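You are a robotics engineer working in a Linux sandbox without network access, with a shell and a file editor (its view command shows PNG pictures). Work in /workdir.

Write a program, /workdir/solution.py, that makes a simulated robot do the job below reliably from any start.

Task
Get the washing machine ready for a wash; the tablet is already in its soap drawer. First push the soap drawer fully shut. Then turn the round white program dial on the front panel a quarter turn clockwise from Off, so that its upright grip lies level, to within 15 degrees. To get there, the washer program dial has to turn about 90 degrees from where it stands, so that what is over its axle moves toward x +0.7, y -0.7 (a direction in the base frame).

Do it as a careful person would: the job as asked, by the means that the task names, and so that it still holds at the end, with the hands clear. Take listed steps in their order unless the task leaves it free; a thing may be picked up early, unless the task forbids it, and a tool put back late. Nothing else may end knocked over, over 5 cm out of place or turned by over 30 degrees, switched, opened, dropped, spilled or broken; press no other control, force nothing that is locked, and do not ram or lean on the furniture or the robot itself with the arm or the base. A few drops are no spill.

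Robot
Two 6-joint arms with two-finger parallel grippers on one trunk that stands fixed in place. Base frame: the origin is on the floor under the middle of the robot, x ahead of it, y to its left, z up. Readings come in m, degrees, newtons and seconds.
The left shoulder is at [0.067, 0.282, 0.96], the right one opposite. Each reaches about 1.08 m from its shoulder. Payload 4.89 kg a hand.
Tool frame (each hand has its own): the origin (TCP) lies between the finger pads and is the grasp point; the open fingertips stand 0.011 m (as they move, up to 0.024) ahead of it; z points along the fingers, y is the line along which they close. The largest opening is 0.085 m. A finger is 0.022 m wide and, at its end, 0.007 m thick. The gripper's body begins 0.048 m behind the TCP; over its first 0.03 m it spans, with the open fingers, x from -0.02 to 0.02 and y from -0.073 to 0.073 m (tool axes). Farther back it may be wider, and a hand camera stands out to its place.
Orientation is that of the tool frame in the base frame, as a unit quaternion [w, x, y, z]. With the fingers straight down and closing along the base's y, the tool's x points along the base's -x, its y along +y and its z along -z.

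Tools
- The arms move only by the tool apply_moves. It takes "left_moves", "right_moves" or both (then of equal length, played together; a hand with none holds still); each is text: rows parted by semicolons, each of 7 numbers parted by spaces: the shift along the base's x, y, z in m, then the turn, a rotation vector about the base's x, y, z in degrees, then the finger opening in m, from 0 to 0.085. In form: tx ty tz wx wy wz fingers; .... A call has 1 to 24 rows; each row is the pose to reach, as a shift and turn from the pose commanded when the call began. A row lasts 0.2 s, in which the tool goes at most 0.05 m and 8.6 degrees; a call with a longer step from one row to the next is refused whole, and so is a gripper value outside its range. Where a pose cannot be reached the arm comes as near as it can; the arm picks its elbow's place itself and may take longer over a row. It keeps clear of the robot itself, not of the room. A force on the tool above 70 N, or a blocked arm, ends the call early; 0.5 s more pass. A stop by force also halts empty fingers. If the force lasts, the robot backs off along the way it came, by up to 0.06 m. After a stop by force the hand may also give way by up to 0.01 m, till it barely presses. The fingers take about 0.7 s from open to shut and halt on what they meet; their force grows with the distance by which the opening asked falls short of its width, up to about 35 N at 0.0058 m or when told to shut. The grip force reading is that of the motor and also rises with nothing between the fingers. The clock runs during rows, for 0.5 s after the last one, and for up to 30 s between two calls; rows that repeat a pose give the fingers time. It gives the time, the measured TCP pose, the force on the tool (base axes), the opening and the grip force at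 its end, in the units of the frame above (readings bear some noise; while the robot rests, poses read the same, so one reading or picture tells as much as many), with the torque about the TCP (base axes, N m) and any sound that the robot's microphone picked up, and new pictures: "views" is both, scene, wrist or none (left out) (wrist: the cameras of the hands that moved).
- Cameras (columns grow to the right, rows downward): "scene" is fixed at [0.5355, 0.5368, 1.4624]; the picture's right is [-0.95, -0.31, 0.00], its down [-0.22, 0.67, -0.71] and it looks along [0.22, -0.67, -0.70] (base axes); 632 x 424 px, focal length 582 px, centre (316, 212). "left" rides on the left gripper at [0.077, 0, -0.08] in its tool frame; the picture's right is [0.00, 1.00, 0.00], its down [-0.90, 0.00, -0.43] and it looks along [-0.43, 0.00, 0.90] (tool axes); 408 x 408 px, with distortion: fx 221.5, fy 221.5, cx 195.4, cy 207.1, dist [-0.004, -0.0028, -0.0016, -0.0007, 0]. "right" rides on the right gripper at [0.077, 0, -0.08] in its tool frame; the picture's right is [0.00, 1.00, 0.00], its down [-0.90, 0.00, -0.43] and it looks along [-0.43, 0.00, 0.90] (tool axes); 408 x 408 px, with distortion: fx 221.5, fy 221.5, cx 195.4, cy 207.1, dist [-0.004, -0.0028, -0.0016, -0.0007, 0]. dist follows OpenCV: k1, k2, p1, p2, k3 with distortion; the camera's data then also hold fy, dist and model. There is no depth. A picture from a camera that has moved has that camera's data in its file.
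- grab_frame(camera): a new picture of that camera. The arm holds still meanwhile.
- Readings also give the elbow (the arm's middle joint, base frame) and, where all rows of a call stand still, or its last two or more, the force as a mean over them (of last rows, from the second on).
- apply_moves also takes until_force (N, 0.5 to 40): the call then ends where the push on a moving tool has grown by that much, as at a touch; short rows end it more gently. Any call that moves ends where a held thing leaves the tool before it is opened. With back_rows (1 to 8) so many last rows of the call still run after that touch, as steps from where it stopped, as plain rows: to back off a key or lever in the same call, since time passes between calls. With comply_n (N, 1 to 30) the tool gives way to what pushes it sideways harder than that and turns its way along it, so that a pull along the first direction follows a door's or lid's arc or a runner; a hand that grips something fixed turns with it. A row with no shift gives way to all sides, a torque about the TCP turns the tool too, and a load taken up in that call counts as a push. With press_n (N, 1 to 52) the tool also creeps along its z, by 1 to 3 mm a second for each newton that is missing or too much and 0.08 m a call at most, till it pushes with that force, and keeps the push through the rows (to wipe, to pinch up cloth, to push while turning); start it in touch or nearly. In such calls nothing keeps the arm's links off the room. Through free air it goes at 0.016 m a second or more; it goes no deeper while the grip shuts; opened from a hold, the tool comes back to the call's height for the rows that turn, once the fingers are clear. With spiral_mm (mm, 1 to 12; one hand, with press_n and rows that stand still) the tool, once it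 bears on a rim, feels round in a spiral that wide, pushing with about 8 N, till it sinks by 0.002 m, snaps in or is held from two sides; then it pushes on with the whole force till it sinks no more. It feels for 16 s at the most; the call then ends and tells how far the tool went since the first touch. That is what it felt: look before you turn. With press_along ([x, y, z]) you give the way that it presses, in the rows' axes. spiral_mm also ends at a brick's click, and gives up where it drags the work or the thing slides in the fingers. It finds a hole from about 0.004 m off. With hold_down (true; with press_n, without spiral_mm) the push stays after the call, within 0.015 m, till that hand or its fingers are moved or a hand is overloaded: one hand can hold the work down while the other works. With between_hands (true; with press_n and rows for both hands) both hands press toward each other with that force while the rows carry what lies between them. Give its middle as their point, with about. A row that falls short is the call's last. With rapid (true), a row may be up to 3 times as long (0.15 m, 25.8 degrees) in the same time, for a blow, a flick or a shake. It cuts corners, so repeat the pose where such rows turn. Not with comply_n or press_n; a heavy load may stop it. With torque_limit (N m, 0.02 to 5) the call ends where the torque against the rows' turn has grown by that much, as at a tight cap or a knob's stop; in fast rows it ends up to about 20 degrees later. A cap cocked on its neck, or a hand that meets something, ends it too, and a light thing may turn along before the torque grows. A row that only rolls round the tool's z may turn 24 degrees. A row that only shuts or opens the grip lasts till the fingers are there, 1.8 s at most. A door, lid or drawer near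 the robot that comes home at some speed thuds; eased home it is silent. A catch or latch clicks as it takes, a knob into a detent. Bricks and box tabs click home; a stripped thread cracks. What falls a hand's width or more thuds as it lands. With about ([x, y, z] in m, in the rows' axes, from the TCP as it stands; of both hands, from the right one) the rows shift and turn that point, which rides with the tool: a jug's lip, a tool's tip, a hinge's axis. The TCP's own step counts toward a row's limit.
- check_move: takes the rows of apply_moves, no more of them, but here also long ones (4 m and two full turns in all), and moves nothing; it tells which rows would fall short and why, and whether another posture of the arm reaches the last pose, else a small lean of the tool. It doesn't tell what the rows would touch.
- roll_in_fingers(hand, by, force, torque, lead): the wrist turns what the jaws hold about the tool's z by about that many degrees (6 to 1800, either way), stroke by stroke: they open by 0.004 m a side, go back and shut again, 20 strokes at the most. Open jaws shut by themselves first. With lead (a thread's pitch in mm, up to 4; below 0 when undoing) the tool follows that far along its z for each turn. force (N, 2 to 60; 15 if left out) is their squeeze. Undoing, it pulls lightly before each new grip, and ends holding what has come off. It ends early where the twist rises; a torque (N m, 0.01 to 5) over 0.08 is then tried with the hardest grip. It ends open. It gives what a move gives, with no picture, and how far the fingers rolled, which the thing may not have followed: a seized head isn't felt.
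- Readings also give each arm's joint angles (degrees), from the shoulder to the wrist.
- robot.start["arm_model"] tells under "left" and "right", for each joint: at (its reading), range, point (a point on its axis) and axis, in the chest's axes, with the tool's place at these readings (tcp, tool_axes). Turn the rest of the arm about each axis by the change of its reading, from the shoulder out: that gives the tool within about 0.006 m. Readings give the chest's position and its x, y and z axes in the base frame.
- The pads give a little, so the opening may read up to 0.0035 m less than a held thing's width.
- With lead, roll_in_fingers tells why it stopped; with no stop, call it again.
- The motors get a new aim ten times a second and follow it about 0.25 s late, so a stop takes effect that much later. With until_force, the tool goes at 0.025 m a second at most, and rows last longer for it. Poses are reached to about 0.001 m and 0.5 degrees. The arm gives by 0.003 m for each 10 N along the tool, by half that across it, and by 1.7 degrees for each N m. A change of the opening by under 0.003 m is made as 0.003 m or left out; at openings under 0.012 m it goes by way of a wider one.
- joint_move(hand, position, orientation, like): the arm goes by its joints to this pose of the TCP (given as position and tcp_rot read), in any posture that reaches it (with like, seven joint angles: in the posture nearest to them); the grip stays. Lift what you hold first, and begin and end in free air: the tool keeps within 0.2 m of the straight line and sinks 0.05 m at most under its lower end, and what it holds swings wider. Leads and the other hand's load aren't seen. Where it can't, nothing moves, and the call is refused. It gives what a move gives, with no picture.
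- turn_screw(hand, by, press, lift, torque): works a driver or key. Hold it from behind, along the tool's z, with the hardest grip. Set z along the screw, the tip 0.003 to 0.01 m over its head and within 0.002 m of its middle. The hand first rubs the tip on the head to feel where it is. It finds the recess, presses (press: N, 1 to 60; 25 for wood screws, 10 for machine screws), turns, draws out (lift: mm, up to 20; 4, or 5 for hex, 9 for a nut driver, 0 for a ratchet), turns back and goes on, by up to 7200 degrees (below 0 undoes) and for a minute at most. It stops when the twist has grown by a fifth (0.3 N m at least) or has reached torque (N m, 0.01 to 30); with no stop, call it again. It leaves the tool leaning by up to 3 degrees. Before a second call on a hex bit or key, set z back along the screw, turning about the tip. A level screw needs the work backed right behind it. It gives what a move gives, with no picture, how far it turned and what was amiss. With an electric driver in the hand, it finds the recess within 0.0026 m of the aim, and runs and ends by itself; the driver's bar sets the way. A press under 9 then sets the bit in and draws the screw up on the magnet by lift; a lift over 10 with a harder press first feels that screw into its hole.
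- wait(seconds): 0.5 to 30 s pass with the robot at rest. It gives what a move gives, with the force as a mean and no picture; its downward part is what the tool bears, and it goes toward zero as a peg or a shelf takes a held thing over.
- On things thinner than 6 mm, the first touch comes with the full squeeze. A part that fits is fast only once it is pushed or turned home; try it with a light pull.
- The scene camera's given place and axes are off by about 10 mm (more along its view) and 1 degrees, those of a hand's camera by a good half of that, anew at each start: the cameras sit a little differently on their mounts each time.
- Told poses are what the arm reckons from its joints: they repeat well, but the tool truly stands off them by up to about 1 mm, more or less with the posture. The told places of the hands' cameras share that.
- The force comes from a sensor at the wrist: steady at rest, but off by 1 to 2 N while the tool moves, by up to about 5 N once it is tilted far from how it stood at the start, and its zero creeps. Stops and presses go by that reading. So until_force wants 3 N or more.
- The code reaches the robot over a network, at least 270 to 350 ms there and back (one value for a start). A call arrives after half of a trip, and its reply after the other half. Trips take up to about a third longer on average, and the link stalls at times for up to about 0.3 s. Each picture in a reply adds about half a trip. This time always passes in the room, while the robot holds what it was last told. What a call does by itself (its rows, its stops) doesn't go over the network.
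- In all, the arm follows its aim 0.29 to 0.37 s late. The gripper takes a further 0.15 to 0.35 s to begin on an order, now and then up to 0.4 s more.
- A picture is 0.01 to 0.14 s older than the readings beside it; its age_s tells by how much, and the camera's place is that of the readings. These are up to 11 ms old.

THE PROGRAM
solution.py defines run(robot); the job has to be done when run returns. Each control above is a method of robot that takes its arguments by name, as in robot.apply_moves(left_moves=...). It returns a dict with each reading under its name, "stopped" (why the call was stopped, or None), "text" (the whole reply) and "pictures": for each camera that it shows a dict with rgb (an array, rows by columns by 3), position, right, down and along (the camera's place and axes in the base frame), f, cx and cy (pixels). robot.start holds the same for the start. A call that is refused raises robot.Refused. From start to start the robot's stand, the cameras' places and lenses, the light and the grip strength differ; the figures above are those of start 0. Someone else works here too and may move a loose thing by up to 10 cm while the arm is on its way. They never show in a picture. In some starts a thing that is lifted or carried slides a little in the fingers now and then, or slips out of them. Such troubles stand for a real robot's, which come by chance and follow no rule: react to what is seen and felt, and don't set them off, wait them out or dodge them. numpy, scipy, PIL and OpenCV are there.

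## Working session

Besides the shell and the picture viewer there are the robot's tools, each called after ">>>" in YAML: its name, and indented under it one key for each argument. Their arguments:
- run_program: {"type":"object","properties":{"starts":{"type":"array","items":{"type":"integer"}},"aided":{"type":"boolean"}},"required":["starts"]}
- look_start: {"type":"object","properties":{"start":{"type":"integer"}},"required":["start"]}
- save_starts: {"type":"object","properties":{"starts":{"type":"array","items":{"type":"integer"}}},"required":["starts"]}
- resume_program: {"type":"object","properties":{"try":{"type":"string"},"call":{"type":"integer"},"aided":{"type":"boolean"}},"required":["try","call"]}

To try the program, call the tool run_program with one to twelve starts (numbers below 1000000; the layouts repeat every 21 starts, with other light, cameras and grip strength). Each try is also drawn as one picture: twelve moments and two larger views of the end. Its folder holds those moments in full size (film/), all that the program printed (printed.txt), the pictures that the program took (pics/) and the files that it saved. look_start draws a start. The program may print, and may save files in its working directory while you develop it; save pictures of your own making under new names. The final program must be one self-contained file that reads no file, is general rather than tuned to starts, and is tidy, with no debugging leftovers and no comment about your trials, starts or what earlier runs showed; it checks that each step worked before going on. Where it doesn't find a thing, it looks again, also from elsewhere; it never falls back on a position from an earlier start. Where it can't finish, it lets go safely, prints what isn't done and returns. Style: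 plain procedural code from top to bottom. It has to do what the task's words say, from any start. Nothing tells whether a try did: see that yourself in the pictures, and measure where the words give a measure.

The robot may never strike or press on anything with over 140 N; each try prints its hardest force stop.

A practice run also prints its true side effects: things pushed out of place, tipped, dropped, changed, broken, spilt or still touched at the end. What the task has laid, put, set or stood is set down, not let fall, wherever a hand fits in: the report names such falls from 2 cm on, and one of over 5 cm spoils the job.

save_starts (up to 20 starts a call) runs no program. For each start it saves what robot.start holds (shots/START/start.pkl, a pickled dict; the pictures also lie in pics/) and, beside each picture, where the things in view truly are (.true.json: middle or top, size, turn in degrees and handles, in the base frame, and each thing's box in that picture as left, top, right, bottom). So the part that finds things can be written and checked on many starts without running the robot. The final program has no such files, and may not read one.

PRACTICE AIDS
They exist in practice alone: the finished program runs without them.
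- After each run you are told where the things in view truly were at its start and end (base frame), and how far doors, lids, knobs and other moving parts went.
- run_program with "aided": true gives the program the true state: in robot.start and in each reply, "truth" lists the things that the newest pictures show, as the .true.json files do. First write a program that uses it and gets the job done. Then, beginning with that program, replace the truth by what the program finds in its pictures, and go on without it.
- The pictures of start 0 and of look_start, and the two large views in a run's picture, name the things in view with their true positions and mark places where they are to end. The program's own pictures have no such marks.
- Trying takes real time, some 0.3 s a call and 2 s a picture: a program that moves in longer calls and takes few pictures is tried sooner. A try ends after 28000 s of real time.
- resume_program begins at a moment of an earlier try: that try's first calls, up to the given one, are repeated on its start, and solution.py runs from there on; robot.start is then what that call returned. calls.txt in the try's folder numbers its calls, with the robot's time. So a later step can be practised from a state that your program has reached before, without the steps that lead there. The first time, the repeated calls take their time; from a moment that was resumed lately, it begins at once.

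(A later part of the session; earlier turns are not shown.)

>>> run_program:
  starts: [210,211,212,213,214,215,216,217,218,219,220,221]

```text
start 210: the program ran to its end; ended at 63 s after 22 calls; force stops 0; side effects: none; picture: runs/010_start210/film.png
truly, at the start (base frame, m): soap drawer middle [0.626, 0.125, 0.812], slid to 0.1 (shut 0.0, open 0.17); washer program dial middle [0.769, 0.023, 0.82], turned to 0.0 degrees (shut 0.0, open 300.0); house key bunch middle [0.801, 0.149, 0.906], turned -104.0 degrees; laundry tablet middle [0.668, 0.167, 0.797], turned -45.0 degrees; single door key middle [0.505, 0.416, 0.911], turned -75.0 degrees; shed key bunch middle [0.976, 0.204, 0.926], turned -129.0 degrees; hardback housekeeping book middle [0.965, 0.216, 0.91], turned 35.0 degrees; takeaway tub middle [0.923, 0.456, 0.977], turned 35.0 degrees; takeaway tub lid middle [0.923, 0.456, 0.951], turned 35.0 degrees; bicycle key bunch middle [0.919, 0.023, 0.906], turned -170.0 degrees; takeaway tub middle [0.923, 0.456, 0.925], turned 35.0 degrees; washer power button middle [0.863, -0.065, 0.792], slid to -0.0 (shut 0.0, open 0.003); washer start button middle [0.923, -0.125, 0.792], slid to -0.0 (shut 0.0, open 0.003)
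truly, at the end (base frame, m): soap drawer middle [0.697, 0.196, 0.812], slid to -0.0 (shut 0.0, open 0.17); washer program dial middle [0.769, 0.023, 0.82], turned to 89.9 degrees (shut 0.0, open 300.0); house key bunch middle [0.801, 0.149, 0.906], turned -104.0 degrees; washer power button middle [0.863, -0.065, 0.792], slid to -0.0 (shut 0.0, open 0.003); washer start button middle [0.923, -0.125, 0.792], slid to -0.0 (shut 0.0, open 0.003); laundry tablet middle [0.738, 0.238, 0.797], turned -45.0 degrees; single door key middle [0.505, 0.416, 0.911], turned -75.0 degrees; shed key bunch middle [0.976, 0.204, 0.926], turned -129.0 degrees; bicycle key bunch middle [0.919, 0.023, 0.906], turned -170.0 degrees; hardback housekeeping book middle [0.965, 0.216, 0.91], turned 35.0 degrees; takeaway tub middle [0.923, 0.456, 0.977], turned 35.0 degrees; takeaway tub lid middle [0.923, 0.456, 0.951], turned 35.0 degrees; takeaway tub middle [0.923, 0.456, 0.925], turned 35.0 degrees; washing machine door middle [0.743, 0.026, 0.513], turned to 0.0 degrees (shut 0.0, open 115.0)
truly, parts that move: soap drawer slides from 0 (shut) to 170 (open) mm: 100 at the start, -0 to 100 on the way, -0 at the end; washer program dial turns from 0 (shut) to 300 (open) degrees: 0 at the start, 0 to 89.9 on the way, 89.9 at the end; washer power button slides from 0 (shut) to 3 (open) mm: -0 at the start, -0 to -0 on the way, -0 at the end; washer start button slides from 0 (shut) to 3 (open) mm: -0 at the start, -0 to -0 on the way, -0 at the end; brown hall door turns from 0 (shut) to 92 (open) degrees: 0 at the start, 0 to 0 on the way, 0 at the end; washing machine door turns from 0 (shut) to 115 (open) degrees: 0 at the start, 0 to 0 on the way, 0 at the end
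Done: the soap drawer is shut and the dial's grip is 90 degrees from upright.

start 211: the program ran to its end; ended at 63 s after 22 calls; force stops 0; side effects: none; picture: runs/010_start211/film.png
truly, at the start (base frame, m): soap drawer middle [0.732, 0.16, 0.812], slid to 0.1 (shut 0.0, open 0.17); washer program dial middle [0.876, 0.058, 0.82], turned to 0.0 degrees (shut 0.0, open 300.0); single door key middle [0.611, 0.452, 0.911], turned -75.0 degrees; laundry tablet middle [0.774, 0.202, 0.797], turned -45.0 degrees; house key bunch middle [0.907, 0.184, 0.906], turned -104.0 degrees; washer power button middle [0.969, -0.03, 0.792], slid to -0.0 (shut 0.0, open 0.003); right kitchen drawer middle [0.604, 0.684, 0.775], slid to 0.0 (shut 0.0, open 0.38)
truly, at the end (base frame, m): soap drawer middle [0.803, 0.231, 0.812], slid to -0.0 (shut 0.0, open 0.17); washer program dial middle [0.876, 0.058, 0.82], turned to 90.1 degrees (shut 0.0, open 300.0); washer power button middle [0.969, -0.03, 0.792], slid to -0.0 (shut 0.0, open 0.003); single door key middle [0.611, 0.452, 0.911], turned -75.0 degrees; washer start button middle [1.029, -0.09, 0.792], slid to -0.0 (shut 0.0, open 0.003); bicycle key bunch middle [1.025, 0.058, 0.906], turned -170.0 degrees; house key bunch middle [0.907, 0.184, 0.906], turned -104.0 degrees; washing machine door middle [0.849, 0.061, 0.513], turned to 0.0 degrees (shut 0.0, open 115.0); laundry tablet middle [0.844, 0.273, 0.797], turned -45.0 degrees; right kitchen drawer middle [0.604, 0.684, 0.775], slid to 0.0 (shut 0.0, open 0.38)
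truly, parts that move: soap drawer slides from 0 (shut) to 170 (open) mm: 100 at the start, -0 to 100 on the way, -0 at the end; washer program dial turns from 0 (shut) to 300 (open) degrees: 0 at the start, 0 to 90.1 on the way, 90.1 at the end; washer power button slides from 0 (shut) to 3 (open) mm: -0 at the start, -0 to -0 on the way, -0 at the end; right kitchen drawer slides from 0 (shut) to 380 (open) mm: 0 at the start, 0 to 0 on the way, 0 at the end; brown hall door turns from 0 (shut) to 92 (open) degrees: 0 at the start, 0 to 0 on the way, 0 at the end; washing machine door turns from 0 (shut) to 115 (open) degrees: 0 at the start, 0 to 0 on the way, 0 at the end; washer start button slides from 0 (shut) to 3 (open) mm: -0 at the start, -0 to -0 on the way, -0 at the end
Done: the soap drawer is shut and the dial's grip is 91 degrees from upright.

start 212: the program ran to its end; ended at 64 s after 22 calls; force stops 0; side effects: none; picture: runs/010_start212/film.png
truly, at the start (base frame, m): soap drawer middle [0.697, 0.125, 0.812], slid to 0.1 (shut 0.0, open 0.17); washer program dial middle [0.84, 0.023, 0.82], turned to 0.0 degrees (shut 0.0, open 300.0); single door key middle [0.575, 0.417, 0.911], turned -75.0 degrees; yellow lighter trigger middle [0.572, 0.489, 0.916], slid to -0.0 (shut 0.0, open 0.004); yellow lighter middle [0.588, 0.518, 0.916], turned -107.0 degrees; teal cleaning cloth middle [0.688, 0.604, 0.927], its own corners [[0.74, 0.622, 0.913], [0.687, 0.484, 0.935], [0.622, 0.486, 0.913], [0.625, 0.715, 0.913]], 39% lying open; takeaway tub middle [0.993, 0.456, 0.977], turned 35.0 degrees; house key bunch middle [0.872, 0.149, 0.906], turned -104.0 degrees; takeaway tub lid middle [0.993, 0.456, 0.951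], turned 35.0 degrees; takeaway tub middle [0.993, 0.456, 0.925], turned 35.0 degrees; laundry tablet middle [0.738, 0.167, 0.797], turned -45.0 degrees; brown hall door middle [0.688, -0.639, 1.159], turned to 0.0 degrees (shut 0.0, open 92.0); shed key bunch middle [1.046, 0.205, 0.926], turned -129.0 degrees; hardback housekeeping book middle [1.036, 0.216, 0.91], turned 35.0 degrees
truly, at the end (base frame, m): soap drawer middle [0.767, 0.196, 0.812], slid to -0.0 (shut 0.0, open 0.17); washer program dial middle [0.84, 0.023, 0.82], turned to 90.4 degrees (shut 0.0, open 300.0); single door key middle [0.575, 0.417, 0.911], turned -75.0 degrees; yellow lighter trigger middle [0.572, 0.489, 0.916], slid to -0.0 (shut 0.0, open 0.004); yellow lighter middle [0.588, 0.518, 0.916], turned -107.0 degrees; washer power button middle [0.933, -0.065, 0.792], slid to -0.0 (shut 0.0, open 0.003); teal cleaning cloth middle [0.688, 0.604, 0.927], its own corners [[0.74, 0.622, 0.913], [0.687, 0.484, 0.935], [0.622, 0.486, 0.913], [0.625, 0.715, 0.913]], 39% lying open; washer start button middle [0.993, -0.125, 0.792], slid to -0.0 (shut 0.0, open 0.003); bicycle key bunch middle [0.99, 0.023, 0.906], turned -170.0 degrees; takeaway tub middle [0.993, 0.456, 0.977], turned 35.0 degrees; house key bunch middle [0.872, 0.149, 0.906], turned -104.0 degrees; takeaway tub lid middle [0.993, 0.456, 0.951], turned 35.0 degrees; takeaway tub middle [0.993, 0.456, 0.925], turned 35.0 degrees; washing machine door middle [0.814, 0.026, 0.513], turned to 0.0 degrees (shut 0.0, open 115.0); shed key bunch middle [1.046, 0.205, 0.926], turned -129.0 degrees; hardback housekeeping book middle [1.036, 0.216, 0.91], turned 35.0 degrees
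truly, parts that move: soap drawer slides from 0 (shut) to 170 (open) mm: 100 at the start, -0 to 100 on the way, -0 at the end; washer program dial turns from 0 (shut) to 300 (open) degrees: 0 at the start, 0 to 90.4 on the way, 90.4 at the end; yellow lighter trigger slides from 0 (shut) to 4 (open) mm: -0 at the start, -0 to -0 on the way, -0 at the end; brown hall door turns from 0 (shut) to 92 (open) degrees: 0 at the start, 0 to 0 on the way, 0 at the end; washing machine tap turns from 0 (shut) to 90 (open) degrees: 90 at the start, 90 to 90 on the way, 90 at the end; right kitchen drawer slides from 0 (shut) to 380 (open) mm: 0 at the start, 0 to 0 on the way, 0 at the end; washer power button slides from 0 (shut) to 3 (open) mm: -0 at the start, -0 to -0 on the way, -0 at the end; washing machine door turns from 0 (shut) to 115 (open) degrees: 0 at the start, 0 to 0 on the way, 0 at the end
Done: the soap drawer is shut and the dial's grip is 91 degrees from upright.

start 213: the program ran to its end; ended at 63 s after 22 calls; force stops 0; side effects: none; picture: runs/010_start213/film.png
truly, at the start (base frame, m): soap drawer middle [0.626, 0.125, 0.812], slid to 0.1 (shut 0.0, open 0.17); washer program dial middle [0.769, 0.023, 0.82], turned to 0.0 degrees (shut 0.0, open 300.0); single door key middle [0.504, 0.417, 0.911], turned -75.0 degrees; laundry tablet middle [0.667, 0.167, 0.797], turned -45.0 degrees; house key bunch middle [0.801, 0.149, 0.906], turned -104.0 degrees; brown hall door middle [0.618, -0.639, 1.159], turned to 0.0 degrees (shut 0.0, open 92.0); washer start button middle [0.923, -0.125, 0.792], slid to -0.0 (shut 0.0, open 0.003); bicycle key bunch middle [0.919, 0.023, 0.906], turned -170.0 degrees
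truly, at the end (base frame, m): soap drawer middle [0.697, 0.196, 0.812], slid to -0.0 (shut 0.0, open 0.17); washer program dial middle [0.769, 0.023, 0.82], turned to 89.4 degrees (shut 0.0, open 300.0); washer power button middle [0.863, -0.065, 0.792], slid to -0.0 (shut 0.0, open 0.003); washer start button middle [0.923, -0.125, 0.792], slid to -0.0 (shut 0.0, open 0.003); single door key middle [0.504, 0.417, 0.911], turned -75.0 degrees; house key bunch middle [0.801, 0.149, 0.906], turned -104.0 degrees; bicycle key bunch middle [0.919, 0.023, 0.906], turned -170.0 degrees; laundry tablet middle [0.738, 0.238, 0.797], turned -45.0 degrees; washing machine door middle [0.743, 0.026, 0.513], turned to 0.0 degrees (shut 0.0, open 115.0)
truly, parts that move: soap drawer slides from 0 (shut) to 170 (open) mm: 100 at the start, -0 to 100 on the way, -0 at the end; washer program dial turns from 0 (shut) to 300 (open) degrees: 0 at the start, 0 to 89.4 on the way, 89.4 at the end; brown hall door turns from 0 (shut) to 92 (open) degrees: 0 at the start, 0 to 0 on the way, 0 at the end; washer start button slides from 0 (shut) to 3 (open) mm: -0 at the start, -0 to -0 on the way, -0 at the end; washer power button slides from 0 (shut) to 3 (open) mm: -0 at the start, -0 to -0 on the way, -0 at the end; washing machine door turns from 0 (shut) to 115 (open) degrees: 0 at the start, 0 to 0 on the way, 0 at the end
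Done: the soap drawer is shut and the dial's grip is 89 degrees from upright.

start 214: the program ran to its end; ended at 64 s after 22 calls; force stops 0; side effects: none; picture: runs/010_start214/film.png
truly, at the start (base frame, m): soap drawer middle [0.732, 0.16, 0.812], slid to 0.1 (shut 0.0, open 0.17); washer program dial middle [0.876, 0.058, 0.82], turned to 0.0 degrees (shut 0.0, open 300.0); single door key middle [0.611, 0.452, 0.911], turned -75.0 degrees; laundry tablet middle [0.774, 0.202, 0.797], turned -45.0 degrees; house key bunch middle [0.907, 0.184, 0.906], turned -104.0 degrees; washer power button middle [0.969, -0.03, 0.792], slid to -0.0 (shut 0.0, open 0.003)
truly, at the end (base frame, m): soap drawer middle [0.803, 0.231, 0.812], slid to -0.0 (shut 0.0, open 0.17); washer program dial middle [0.876, 0.058, 0.82], turned to 90.2 degrees (shut 0.0, open 300.0); washer power button middle [0.969, -0.03, 0.792], slid to -0.0 (shut 0.0, open 0.003); single door key middle [0.611, 0.452, 0.911], turned -75.0 degrees; washer start button middle [1.029, -0.09, 0.792], slid to -0.0 (shut 0.0, open 0.003); bicycle key bunch middle [1.025, 0.058, 0.906], turned -170.0 degrees; house key bunch middle [0.907, 0.184, 0.906], turned -104.0 degrees; laundry tablet middle [0.844, 0.273, 0.797], turned -45.0 degrees; washing machine door middle [0.849, 0.061, 0.513], turned to 0.0 degrees (shut 0.0, open 115.0)
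truly, parts that move: soap drawer slides from 0 (shut) to 170 (open) mm: 100 at the start, -0 to 100 on the way, -0 at the end; washer program dial turns from 0 (shut) to 300 (open) degrees: 0 at the start, 0 to 90.4 on the way, 90.2 at the end; washer power button slides from 0 (shut) to 3 (open) mm: -0 at the start, -0 to -0 on the way, -0 at the end; brown hall door turns from 0 (shut) to 92 (open) degrees: 0 at the start, 0 to 0 on the way, 0 at the end; washing machine door turns from 0 (shut) to 115 (open) degrees: 0 at the start, 0 to 0 on the way, 0 at the end; washer start button slides from 0 (shut) to 3 (open) mm: -0 at the start, -0 to -0 on the way, -0 at the end
Done: the soap drawer is shut and the dial's grip is 91 degrees from upright.

start 215: the program ran to its end; ended at 62 s after 22 calls; force stops 0; side effects: none; picture: runs/010_start215/film.png
truly, at the start (base frame, m): soap drawer middle [0.697, 0.125, 0.812], slid to 0.1 (shut 0.0, open 0.17); washer program dial middle [0.84, 0.023, 0.82], turned to 0.0 degrees (shut 0.0, open 300.0); single door key middle [0.575, 0.416, 0.911], turned -75.0 degrees; house key bunch middle [0.872, 0.149, 0.906], turned -104.0 degrees; laundry tablet middle [0.738, 0.167, 0.797], turned -45.0 degrees; takeaway tub middle [0.993, 0.456, 0.977], turned 35.0 degrees; takeaway tub lid middle [0.993, 0.456, 0.951], turned 35.0 degrees; shed key bunch middle [1.046, 0.204, 0.926], turned -129.0 degrees; takeaway tub middle [0.993, 0.456, 0.925], turned 35.0 degrees; hardback housekeeping book middle [1.036, 0.216, 0.91], turned 35.0 degrees; bicycle key bunch middle [0.99, 0.023, 0.906], turned -170.0 degrees; brown hall door middle [0.688, -0.64, 1.159], turned to 0.0 degrees (shut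 0.0, open 92.0)
truly, at the end (base frame, m): soap drawer middle [0.767, 0.196, 0.812], slid to -0.0 (shut 0.0, open 0.17); washer program dial middle [0.84, 0.023, 0.82], turned to 89.9 degrees (shut 0.0, open 300.0); washer power button middle [0.933, -0.065, 0.792], slid to -0.0 (shut 0.0, open 0.003); single door key middle [0.575, 0.416, 0.911], turned -75.0 degrees; washer start button middle [0.993, -0.125, 0.792], slid to -0.0 (shut 0.0, open 0.003); house key bunch middle [0.872, 0.149, 0.906], turned -104.0 degrees; laundry tablet middle [0.809, 0.238, 0.797], turned -45.0 degrees; bicycle key bunch middle [0.99, 0.023, 0.906], turned -170.0 degrees; washing machine door middle [0.814, 0.026, 0.513], turned to 0.0 degrees (shut 0.0, open 115.0); takeaway tub middle [0.993, 0.456, 0.977], turned 35.0 degrees; takeaway tub lid middle [0.993, 0.456, 0.951], turned 35.0 degrees; shed key bunch middle [1.046, 0.204, 0.926], turned -129.0 degrees; takeaway tub middle [0.993, 0.456, 0.925], turned 35.0 degrees; hardback housekeeping book middle [1.036, 0.216, 0.91], turned 35.0 degrees
truly, parts that move: soap drawer slides from 0 (shut) to 170 (open) mm: 100 at the start, -0 to 100 on the way, -0 at the end; washer program dial turns from 0 (shut) to 300 (open) degrees: 0 at the start, 0 to 89.9 on the way, 89.9 at the end; brown hall door turns from 0 (shut) to 92 (open) degrees: 0 at the start, 0 to 0 on the way, 0 at the end; washer power button slides from 0 (shut) to 3 (open) mm: -0 at the start, -0 to -0 on the way, -0 at the end; washing machine door turns from 0 (shut) to 115 (open) degrees: 0 at the start, 0 to 0 on the way, 0 at the end; washer start button slides from 0 (shut) to 3 (open) mm: -0 at the start, -0 to -0 on the way, -0 at the end
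Done: the soap drawer is shut and the dial's grip is 91 degrees from upright.

start 216: the program ran to its end; ended at 63 s after 22 calls; force stops 0; side effects: none; picture: runs/010_start216/film.png
truly, at the start (base frame, m): soap drawer middle [0.626, 0.125, 0.812], slid to 0.1 (shut 0.0, open 0.17); washer program dial middle [0.769, 0.023, 0.82], turned to 0.0 degrees (shut 0.0, open 300.0); single door key middle [0.505, 0.416, 0.911], turned -75.0 degrees; house key bunch middle [0.801, 0.149, 0.906], turned -104.0 degrees; laundry tablet middle [0.668, 0.167, 0.797], turned -45.0 degrees; takeaway tub middle [0.923, 0.456, 0.977], turned 35.0 degrees; takeaway tub lid middle [0.923, 0.456, 0.951], turned 35.0 degrees; teal cleaning cloth middle [0.618, 0.604, 0.927], its own corners [[0.67, 0.622, 0.913], [0.617, 0.484, 0.935], [0.551, 0.486, 0.913], [0.554, 0.714, 0.913]], 39% lying open; takeaway tub middle [0.923, 0.456, 0.925], turned 35.0 degrees; shed key bunch middle [0.976, 0.204, 0.926], turned -129.0 degrees; hardback housekeeping book middle [0.965, 0.216, 0.91], turned 35.0 degrees; bicycle key bunch middle [0.919, 0.023, 0.906], turned -170.0 degrees; washer power button middle [0.863, -0.065, 0.792], slid to -0.0 (shut 0.0, open 0.003); washer start button middle [0.923, -0.125, 0.792], slid to -0.0 (shut 0.0, open 0.003); brown hall door middle [0.618, -0.64, 1.159], turned to 0.0 degrees (shut 0.0, open 92.0)
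truly, at the end (base frame, m): soap drawer middle [0.697, 0.196, 0.812], slid to -0.0 (shut 0.0, open 0.17); washer program dial middle [0.769, 0.023, 0.82], turned to 90.0 degrees (shut 0.0, open 300.0); washer power button middle [0.863, -0.065, 0.792], slid to -0.0 (shut 0.0, open 0.003); single door key middle [0.505, 0.416, 0.911], turned -75.0 degrees; washer start button middle [0.923, -0.125, 0.792], slid to -0.0 (shut 0.0, open 0.003); house key bunch middle [0.801, 0.149, 0.906], turned -104.0 degrees; takeaway tub middle [0.923, 0.456, 0.977], turned 35.0 degrees; takeaway tub lid middle [0.923, 0.456, 0.951], turned 35.0 degrees; teal cleaning cloth middle [0.618, 0.604, 0.927], its own corners [[0.67, 0.622, 0.913], [0.617, 0.484, 0.935], [0.551, 0.486, 0.913], [0.554, 0.714, 0.913]], 39% lying open; bicycle key bunch middle [0.919, 0.023, 0.906], turned -170.0 degrees; takeaway tub middle [0.923, 0.456, 0.925], turned 35.0 degrees; shed key bunch middle [0.976, 0.204, 0.926], turned -129.0 degrees; hardback housekeeping book middle [0.965, 0.216, 0.91], turned 35.0 degrees; washing machine door middle [0.743, 0.026, 0.513], turned to 0.0 degrees (shut 0.0, open 115.0)
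truly, parts that move: soap drawer slides from 0 (shut) to 170 (open) mm: 100 at the start, -0 to 100 on the way, -0 at the end; washer program dial turns from 0 (shut) to 300 (open) degrees: 0 at the start, 0 to 90 on the way, 90 at the end; washer power button slides from 0 (shut) to 3 (open) mm: -0 at the start, -0 to -0 on the way, -0 at the end; washer start button slides from 0 (shut) to 3 (open) mm: -0 at the start, -0 to -0 on the way, -0 at the end; brown hall door turns from 0 (shut) to 92 (open) degrees: 0 at the start, 0 to 0 on the way, 0 at the end; washing machine tap turns from 0 (shut) to 90 (open) degrees: 90 at the start, 90 to 90 on the way, 90 at the end; washing machine door turns from 0 (shut) to 115 (open) degrees: 0 at the start, 0 to 0 on the way, 0 at the end
Done: the soap drawer is shut and the dial's grip is 90 degrees from upright.

start 217: the program ran to its end; ended at 64 s after 22 calls; force stops 0; side effects: none; picture: runs/010_start217/film.png
truly, at the start (base frame, m): soap drawer middle [0.732, 0.16, 0.812], slid to 0.1 (shut 0.0, open 0.17); washer program dial middle [0.876, 0.058, 0.82], turned to 0.0 degrees (shut 0.0, open 300.0); single door key middle [0.611, 0.452, 0.911], turned -75.0 degrees; laundry tablet middle [0.774, 0.202, 0.797], turned -45.0 degrees; house key bunch middle [0.907, 0.184, 0.906], turned -104.0 degrees; shed key bunch middle [1.082, 0.24, 0.926], turned -129.0 degrees; right kitchen drawer middle [0.604, 0.684, 0.775], slid to 0.0 (shut 0.0, open 0.38); hardback housekeeping book middle [1.071, 0.251, 0.91], turned 35.0 degrees
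truly, at the end (base frame, m): soap drawer middle [0.803, 0.231, 0.812], slid to -0.0 (shut 0.0, open 0.17); washer program dial middle [0.876, 0.058, 0.82], turned to 90.2 degrees (shut 0.0, open 300.0); single door key middle [0.611, 0.452, 0.911], turned -75.0 degrees; washer power button middle [0.969, -0.03, 0.792], slid to -0.0 (shut 0.0, open 0.003); washer start button middle [1.029, -0.09, 0.792], slid to -0.0 (shut 0.0, open 0.003); laundry tablet middle [0.844, 0.273, 0.797], turned -45.0 degrees; house key bunch middle [0.907, 0.184, 0.906], turned -104.0 degrees; bicycle key bunch middle [1.025, 0.058, 0.906], turned -170.0 degrees; washing machine door middle [0.849, 0.061, 0.513], turned to 0.0 degrees (shut 0.0, open 115.0); right kitchen drawer middle [0.604, 0.684, 0.775], slid to 0.0 (shut 0.0, open 0.38)
truly, parts that move: soap drawer slides from 0 (shut) to 170 (open) mm: 100 at the start, -0 to 100 on the way, -0 at the end; washer program dial turns from 0 (shut) to 300 (open) degrees: 0 at the start, 0 to 90.2 on the way, 90.2 at the end; right kitchen drawer slides from 0 (shut) to 380 (open) mm: 0 at the start, 0 to 0 on the way, 0 at the end; brown hall door turns from 0 (shut) to 92 (open) degrees: 0 at the start, 0 to 0 on the way, 0 at the end; washer power button slides from 0 (shut) to 3 (open) mm: -0 at the start, -0 to -0 on the way, -0 at the end; washing machine door turns from 0 (shut) to 115 (open) degrees: 0 at the start, 0 to 0 on the way, 0 at the end; washer start button slides from 0 (shut) to 3 (open) mm: -0 at the start, -0 to -0 on the way, -0 at the end
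Done: the soap drawer is shut and the dial's grip is 90 degrees from upright.

start 218: the program ran to its end; ended at 62 s after 22 calls; force stops 0; side effects: none; picture: runs/010_start218/film.png
truly, at the start (base frame, m): soap drawer middle [0.697, 0.125, 0.812], slid to 0.1 (shut 0.0, open 0.17); washer program dial middle [0.84, 0.023, 0.82], turned to 0.0 degrees (shut 0.0, open 300.0); single door key middle [0.575, 0.416, 0.911], turned -75.0 degrees; yellow lighter trigger middle [0.572, 0.488, 0.916], slid to -0.0 (shut 0.0, open 0.004); yellow lighter middle [0.588, 0.518, 0.916], turned -107.0 degrees; teal cleaning cloth middle [0.688, 0.604, 0.927], its own corners [[0.74, 0.622, 0.913], [0.687, 0.484, 0.935], [0.622, 0.486, 0.913], [0.625, 0.714, 0.913]], 39% lying open; laundry tablet middle [0.738, 0.167, 0.797], turned -45.0 degrees; house key bunch middle [0.872, 0.149, 0.906], turned -104.0 degrees; washer power button middle [0.933, -0.065, 0.792], slid to -0.0 (shut 0.0, open 0.003); right kitchen drawer middle [0.569, 0.649, 0.775], slid to 0.0 (shut 0.0, open 0.38); bicycle key bunch middle [0.99, 0.023, 0.906], turned -170.0 degrees; washer start button middle [0.993, -0.125, 0.792], slid to -0.0 (shut 0.0, open 0.003)
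truly, at the end (base frame, m): soap drawer middle [0.767, 0.196, 0.812], slid to -0.0 (shut 0.0, open 0.17); washer program dial middle [0.84, 0.023, 0.82], turned to 89.8 degrees (shut 0.0, open 300.0); single door key middle [0.575, 0.416, 0.911], turned -75.0 degrees; washer power button middle [0.933, -0.065, 0.792], slid to -0.0 (shut 0.0, open 0.003); yellow lighter trigger middle [0.572, 0.488, 0.916], slid to -0.0 (shut 0.0, open 0.004); yellow lighter middle [0.588, 0.518, 0.916], turned -107.0 degrees; washer start button middle [0.993, -0.125, 0.792], slid to -0.0 (shut 0.0, open 0.003); bicycle key bunch middle [0.99, 0.023, 0.906], turned -170.0 degrees; teal cleaning cloth middle [0.688, 0.604, 0.927], its own corners [[0.74, 0.622, 0.913], [0.687, 0.484, 0.935], [0.622, 0.486, 0.913], [0.625, 0.714, 0.913]], 39% lying open; house key bunch middle [0.872, 0.149, 0.906], turned -104.0 degrees; washing machine door middle [0.814, 0.026, 0.513], turned to 0.0 degrees (shut 0.0, open 115.0); laundry tablet middle [0.809, 0.238, 0.797], turned -45.0 degrees; right kitchen drawer middle [0.569, 0.649, 0.775], slid to 0.0 (shut 0.0, open 0.38)
truly, parts that move: soap drawer slides from 0 (shut) to 170 (open) mm: 100 at the start, -0 to 100 on the way, -0 at the end; washer program dial turns from 0 (shut) to 300 (open) degrees: 0 at the start, 0 to 89.8 on the way, 89.8 at the end; yellow lighter trigger slides from 0 (shut) to 4 (open) mm: -0 at the start, -0 to -0 on the way, -0 at the end; washer power button slides from 0 (shut) to 3 (open) mm: -0 at the start, -0 to -0 on the way, -0 at the end; right kitchen drawer slides from 0 (shut) to 380 (open) mm: 0 at the start, 0 to 0 on the way, 0 at the end; washer start button slides from 0 (shut) to 3 (open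) mm: -0 at the start, -0 to -0 on the way, -0 at the end; brown hall door turns from 0 (shut) to 92 (open) degrees: 0 at the start, 0 to 0 on the way, 0 at the end; washing machine door turns from 0 (shut) to 115 (open) degrees: 0 at the start, 0 to 0 on the way, 0 at the end
Done: the soap drawer is shut and the dial's grip is 90 degrees from upright.

start 219: the program ran to its end; ended at 64 s after 22 calls; force stops 0; side effects: none; picture: runs/010_start219/film.png
truly, at the start (base frame, m): soap drawer middle [0.626, 0.125, 0.812], slid to 0.1 (shut 0.0, open 0.17); washer program dial middle [0.769, 0.023, 0.82], turned to 0.0 degrees (shut 0.0, open 300.0); house key bunch middle [0.801, 0.149, 0.906], turned -104.0 degrees; laundry tablet middle [0.668, 0.167, 0.797], turned -45.0 degrees; takeaway tub lid middle [0.923, 0.456, 0.951], turned 35.0 degrees; takeaway tub middle [0.923, 0.456, 0.925], turned 35.0 degrees; hardback housekeeping book middle [0.965, 0.216, 0.91], turned 35.0 degrees; bicycle key bunch middle [0.919, 0.023, 0.906], turned -170.0 degrees; washer power button middle [0.863, -0.065, 0.792], slid to -0.0 (shut 0.0, open 0.003)
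truly, at the end (base frame, m): soap drawer middle [0.697, 0.196, 0.812], slid to -0.0 (shut 0.0, open 0.17); washer program dial middle [0.769, 0.023, 0.82], turned to 90.0 degrees (shut 0.0, open 300.0); washer power button middle [0.863, -0.065, 0.792], slid to -0.0 (shut 0.0, open 0.003); washer start button middle [0.923, -0.125, 0.792], slid to -0.0 (shut 0.0, open 0.003); house key bunch middle [0.801, 0.149, 0.906], turned -104.0 degrees; takeaway tub middle [0.923, 0.456, 0.977], turned 35.0 degrees; takeaway tub lid middle [0.923, 0.456, 0.951], turned 35.0 degrees; takeaway tub middle [0.923, 0.456, 0.925], turned 35.0 degrees; bicycle key bunch middle [0.919, 0.023, 0.906], turned -170.0 degrees; hardback housekeeping book middle [0.965, 0.216, 0.91], turned 35.0 degrees; washing machine door middle [0.743, 0.026, 0.513], turned to 0.0 degrees (shut 0.0, open 115.0)
truly, parts that move: soap drawer slides from 0 (shut) to 170 (open) mm: 100 at the start, -0 to 100 on the way, -0 at the end; washer program dial turns from 0 (shut) to 300 (open) degrees: 0 at the start, 0 to 90.1 on the way, 90 at the end; washer power button slides from 0 (shut) to 3 (open) mm: -0 at the start, -0 to -0 on the way, -0 at the end; right kitchen drawer slides from 0 (shut) to 380 (open) mm: 0 at the start, 0 to 0 on the way, 0 at the end; brown hall door turns from 0 (shut) to 92 (open) degrees: 0 at the start, 0 to 0 on the way, 0 at the end; washing machine tap turns from 0 (shut) to 90 (open) degrees: 90 at the start, 90 to 90 on the way, 90 at the end; washing machine door turns from 0 (shut) to 115 (open) degrees: 0 at the start, 0 to 0 on the way, 0 at the end; washer start button slides from 0 (shut) to 3 (open) mm: -0 at the start, -0 to -0 on the way, -0 at the end
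Done: the soap drawer is shut and the dial's grip is 90 degrees from upright.

start 220: the program ran to its end; ended at 63 s after 22 calls; force stops 0; side effects: none; picture: runs/010_start220/film.png
truly, at the start (base frame, m): soap drawer middle [0.732, 0.16, 0.812], slid to 0.1 (shut 0.0, open 0.17); washer program dial middle [0.876, 0.058, 0.82], turned to 0.0 degrees (shut 0.0, open 300.0); single door key middle [0.611, 0.452, 0.911], turned -75.0 degrees; yellow lighter middle [0.624, 0.553, 0.916], turned -107.0 degrees; laundry tablet middle [0.774, 0.202, 0.797], turned -45.0 degrees; brown hall door middle [0.724, -0.604, 1.159], turned to 0.0 degrees (shut 0.0, open 92.0); house key bunch middle [0.907, 0.184, 0.906], turned -104.0 degrees; teal cleaning cloth middle [0.724, 0.64, 0.927], its own corners [[0.776, 0.657, 0.913], [0.723, 0.519, 0.935], [0.657, 0.521, 0.913], [0.66, 0.75, 0.913]], 39% lying open
truly, at the end (base frame, m): soap drawer middle [0.803, 0.231, 0.812], slid to -0.0 (shut 0.0, open 0.17); washer program dial middle [0.876, 0.058, 0.82], turned to 90.5 degrees (shut 0.0, open 300.0); washer power button middle [0.969, -0.03, 0.792], slid to -0.0 (shut 0.0, open 0.003); single door key middle [0.611, 0.452, 0.911], turned -75.0 degrees; washer start button middle [1.029, -0.09, 0.792], slid to -0.0 (shut 0.0, open 0.003); yellow lighter middle [0.624, 0.553, 0.916], turned -107.0 degrees; bicycle key bunch middle [1.025, 0.058, 0.906], turned -170.0 degrees; house key bunch middle [0.907, 0.184, 0.906], turned -104.0 degrees; washing machine door middle [0.849, 0.061, 0.513], turned to 0.0 degrees (shut 0.0, open 115.0); laundry tablet middle [0.844, 0.273, 0.797], turned -45.0 degrees; teal cleaning cloth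 middle [0.724, 0.64, 0.927], its own corners [[0.776, 0.657, 0.913], [0.723, 0.519, 0.935], [0.657, 0.521, 0.913], [0.66, 0.75, 0.913]], 39% lying open
truly, parts that move: soap drawer slides from 0 (shut) to 170 (open) mm: 100 at the start, -0 to 100 on the way, -0 at the end; washer program dial turns from 0 (shut) to 300 (open) degrees: 0 at the start, 0 to 90.5 on the way, 90.5 at the end; brown hall door turns from 0 (shut) to 92 (open) degrees: 0 at the start, 0 to 0 on the way, 0 at the end; washer power button slides from 0 (shut) to 3 (open) mm: -0 at the start, -0 to -0 on the way, -0 at the end; washing machine door turns from 0 (shut) to 115 (open) degrees: 0 at the start, 0 to 0 on the way, 0 at the end; washer start button slides from 0 (shut) to 3 (open) mm: -0 at the start, -0 to -0 on the way, -0 at the end
Done: the soap drawer is shut and the dial's grip is 90 degrees from upright.

start 221: the program ran to its end; ended at 64 s after 22 calls; force stops 0; side effects: none; picture: runs/010_start221/film.png
truly, at the start (base frame, m): soap drawer middle [0.697, 0.125, 0.812], slid to 0.1 (shut 0.0, open 0.17); washer program dial middle [0.84, 0.023, 0.82], turned to 0.0 degrees (shut 0.0, open 300.0); single door key middle [0.575, 0.417, 0.911], turned -75.0 degrees; yellow lighter trigger middle [0.572, 0.489, 0.916], slid to -0.0 (shut 0.0, open 0.004); yellow lighter middle [0.588, 0.518, 0.916], turned -107.0 degrees; teal cleaning cloth middle [0.688, 0.604, 0.927], its own corners [[0.74, 0.622, 0.913], [0.687, 0.484, 0.935], [0.622, 0.486, 0.913], [0.625, 0.715, 0.913]], 39% lying open; laundry tablet middle [0.738, 0.167, 0.797], turned -45.0 degrees; house key bunch middle [0.872, 0.149, 0.906], turned -104.0 degrees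; washer start button middle [0.993, -0.125, 0.792], slid to -0.0 (shut 0.0, open 0.003); brown hall door middle [0.688, -0.639, 1.159], turned to 0.0 degrees (shut 0.0, open 92.0); right kitchen drawer middle [0.569, 0.649, 0.775], slid to 0.0 (shut 0.0, open 0.38); bicycle key bunch middle [0.99, 0.023, 0.906], turned -170.0 degrees; takeaway tub middle [0.993, 0.456, 0.977], turned 35.0 degrees; takeaway tub lid middle [0.993, 0.456, 0.951], turned 35.0 degrees
truly, at the end (base frame, m): soap drawer middle [0.767, 0.196, 0.812], slid to -0.0 (shut 0.0, open 0.17); washer program dial middle [0.84, 0.023, 0.82], turned to 90.2 degrees (shut 0.0, open 300.0); single door key middle [0.575, 0.417, 0.911], turned -75.0 degrees; yellow lighter trigger middle [0.572, 0.489, 0.916], slid to -0.0 (shut 0.0, open 0.004); washer power button middle [0.933, -0.065, 0.792], slid to -0.0 (shut 0.0, open 0.003); yellow lighter middle [0.588, 0.518, 0.916], turned -107.0 degrees; washer start button middle [0.993, -0.125, 0.792], slid to -0.0 (shut 0.0, open 0.003); bicycle key bunch middle [0.99, 0.023, 0.906], turned -170.0 degrees; teal cleaning cloth middle [0.688, 0.604, 0.927], its own corners [[0.74, 0.622, 0.913], [0.687, 0.484, 0.935], [0.622, 0.486, 0.913], [0.625, 0.715, 0.913]], 39% lying open; house key bunch middle [0.872, 0.149, 0.906], turned -104.0 degrees; washing machine door middle [0.814, 0.026, 0.513], turned to 0.0 degrees (shut 0.0, open 115.0); right kitchen drawer middle [0.569, 0.649, 0.775], slid to 0.0 (shut 0.0, open 0.38); takeaway tub middle [0.993, 0.456, 0.977], turned 35.0 degrees; takeaway tub lid middle [0.993, 0.456, 0.951], turned 35.0 degrees
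truly, parts that move: soap drawer slides from 0 (shut) to 170 (open) mm: 100 at the start, -0 to 100 on the way, -0 at the end; washer program dial turns from 0 (shut) to 300 (open) degrees: 0 at the start, 0 to 90.2 on the way, 90.2 at the end; yellow lighter trigger slides from 0 (shut) to 4 (open) mm: -0 at the start, -0 to -0 on the way, -0 at the end; washer start button slides from 0 (shut) to 3 (open) mm: -0 at the start, -0 to -0 on the way, -0 at the end; brown hall door turns from 0 (shut) to 92 (open) degrees: 0 at the start, 0 to 0 on the way, 0 at the end; right kitchen drawer slides from 0 (shut) to 380 (open) mm: 0 at the start, 0 to 0 on the way, 0 at the end; washer power button slides from 0 (shut) to 3 (open) mm: -0 at the start, -0 to -0 on the way, -0 at the end; washing machine door turns from 0 (shut) to 115 (open) degrees: 0 at the start, 0 to 0 on the way, 0 at the end
Done: the soap drawer is shut and the dial's grip is 91 degrees from upright.
```

View /workdir/runs/010_start213/film.png

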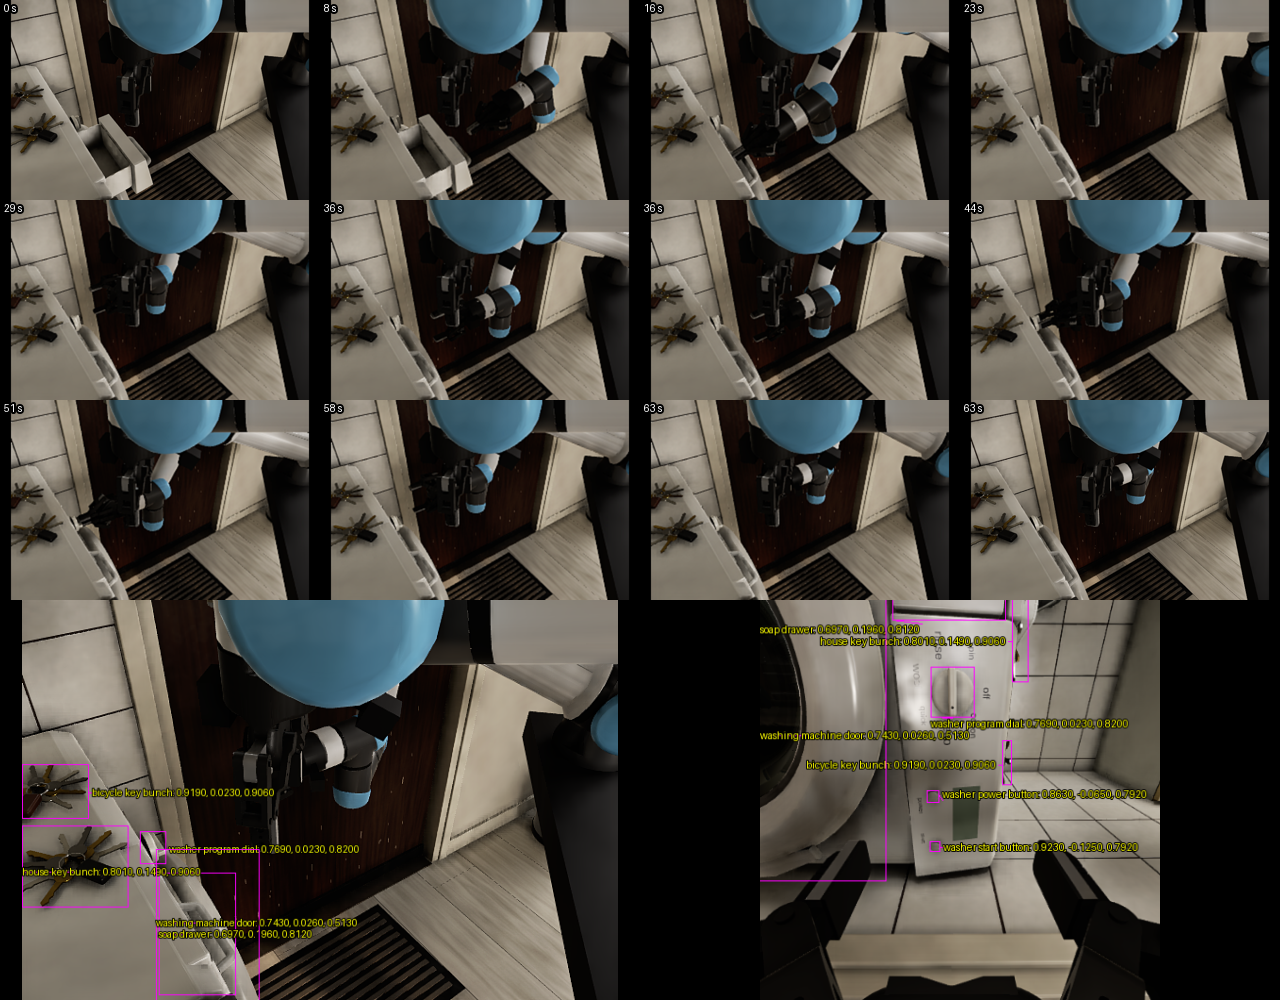

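```bash
cd /workdir && cmp solution.py dev/clean.py && echo same && python3 - <<'EOF'
import glob
from PIL import Image
W=Image.new('RGB',(6*272,2*272))
for k,s in enumerate(range(210,222)):
    f=sorted(glob.glob(f'runs/010_start{s}/pics/*_right.png'))[-1]
    W.paste(Image.open(f).rotate(90).resize((272,272),Image.LANCZOS),((k%6)*272,(k//6)*272))
W.save('dev/final_dials.png')
EOF
```

```text
same
```

View /workdir/dev/final_dials.png

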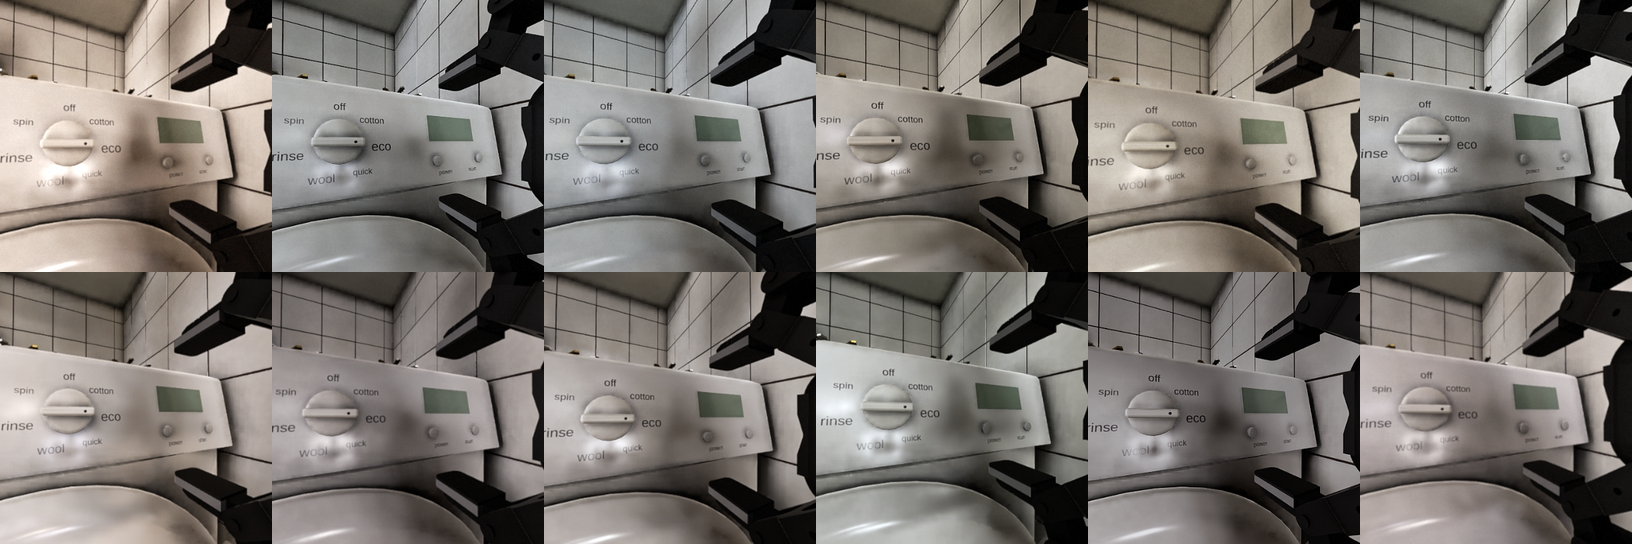

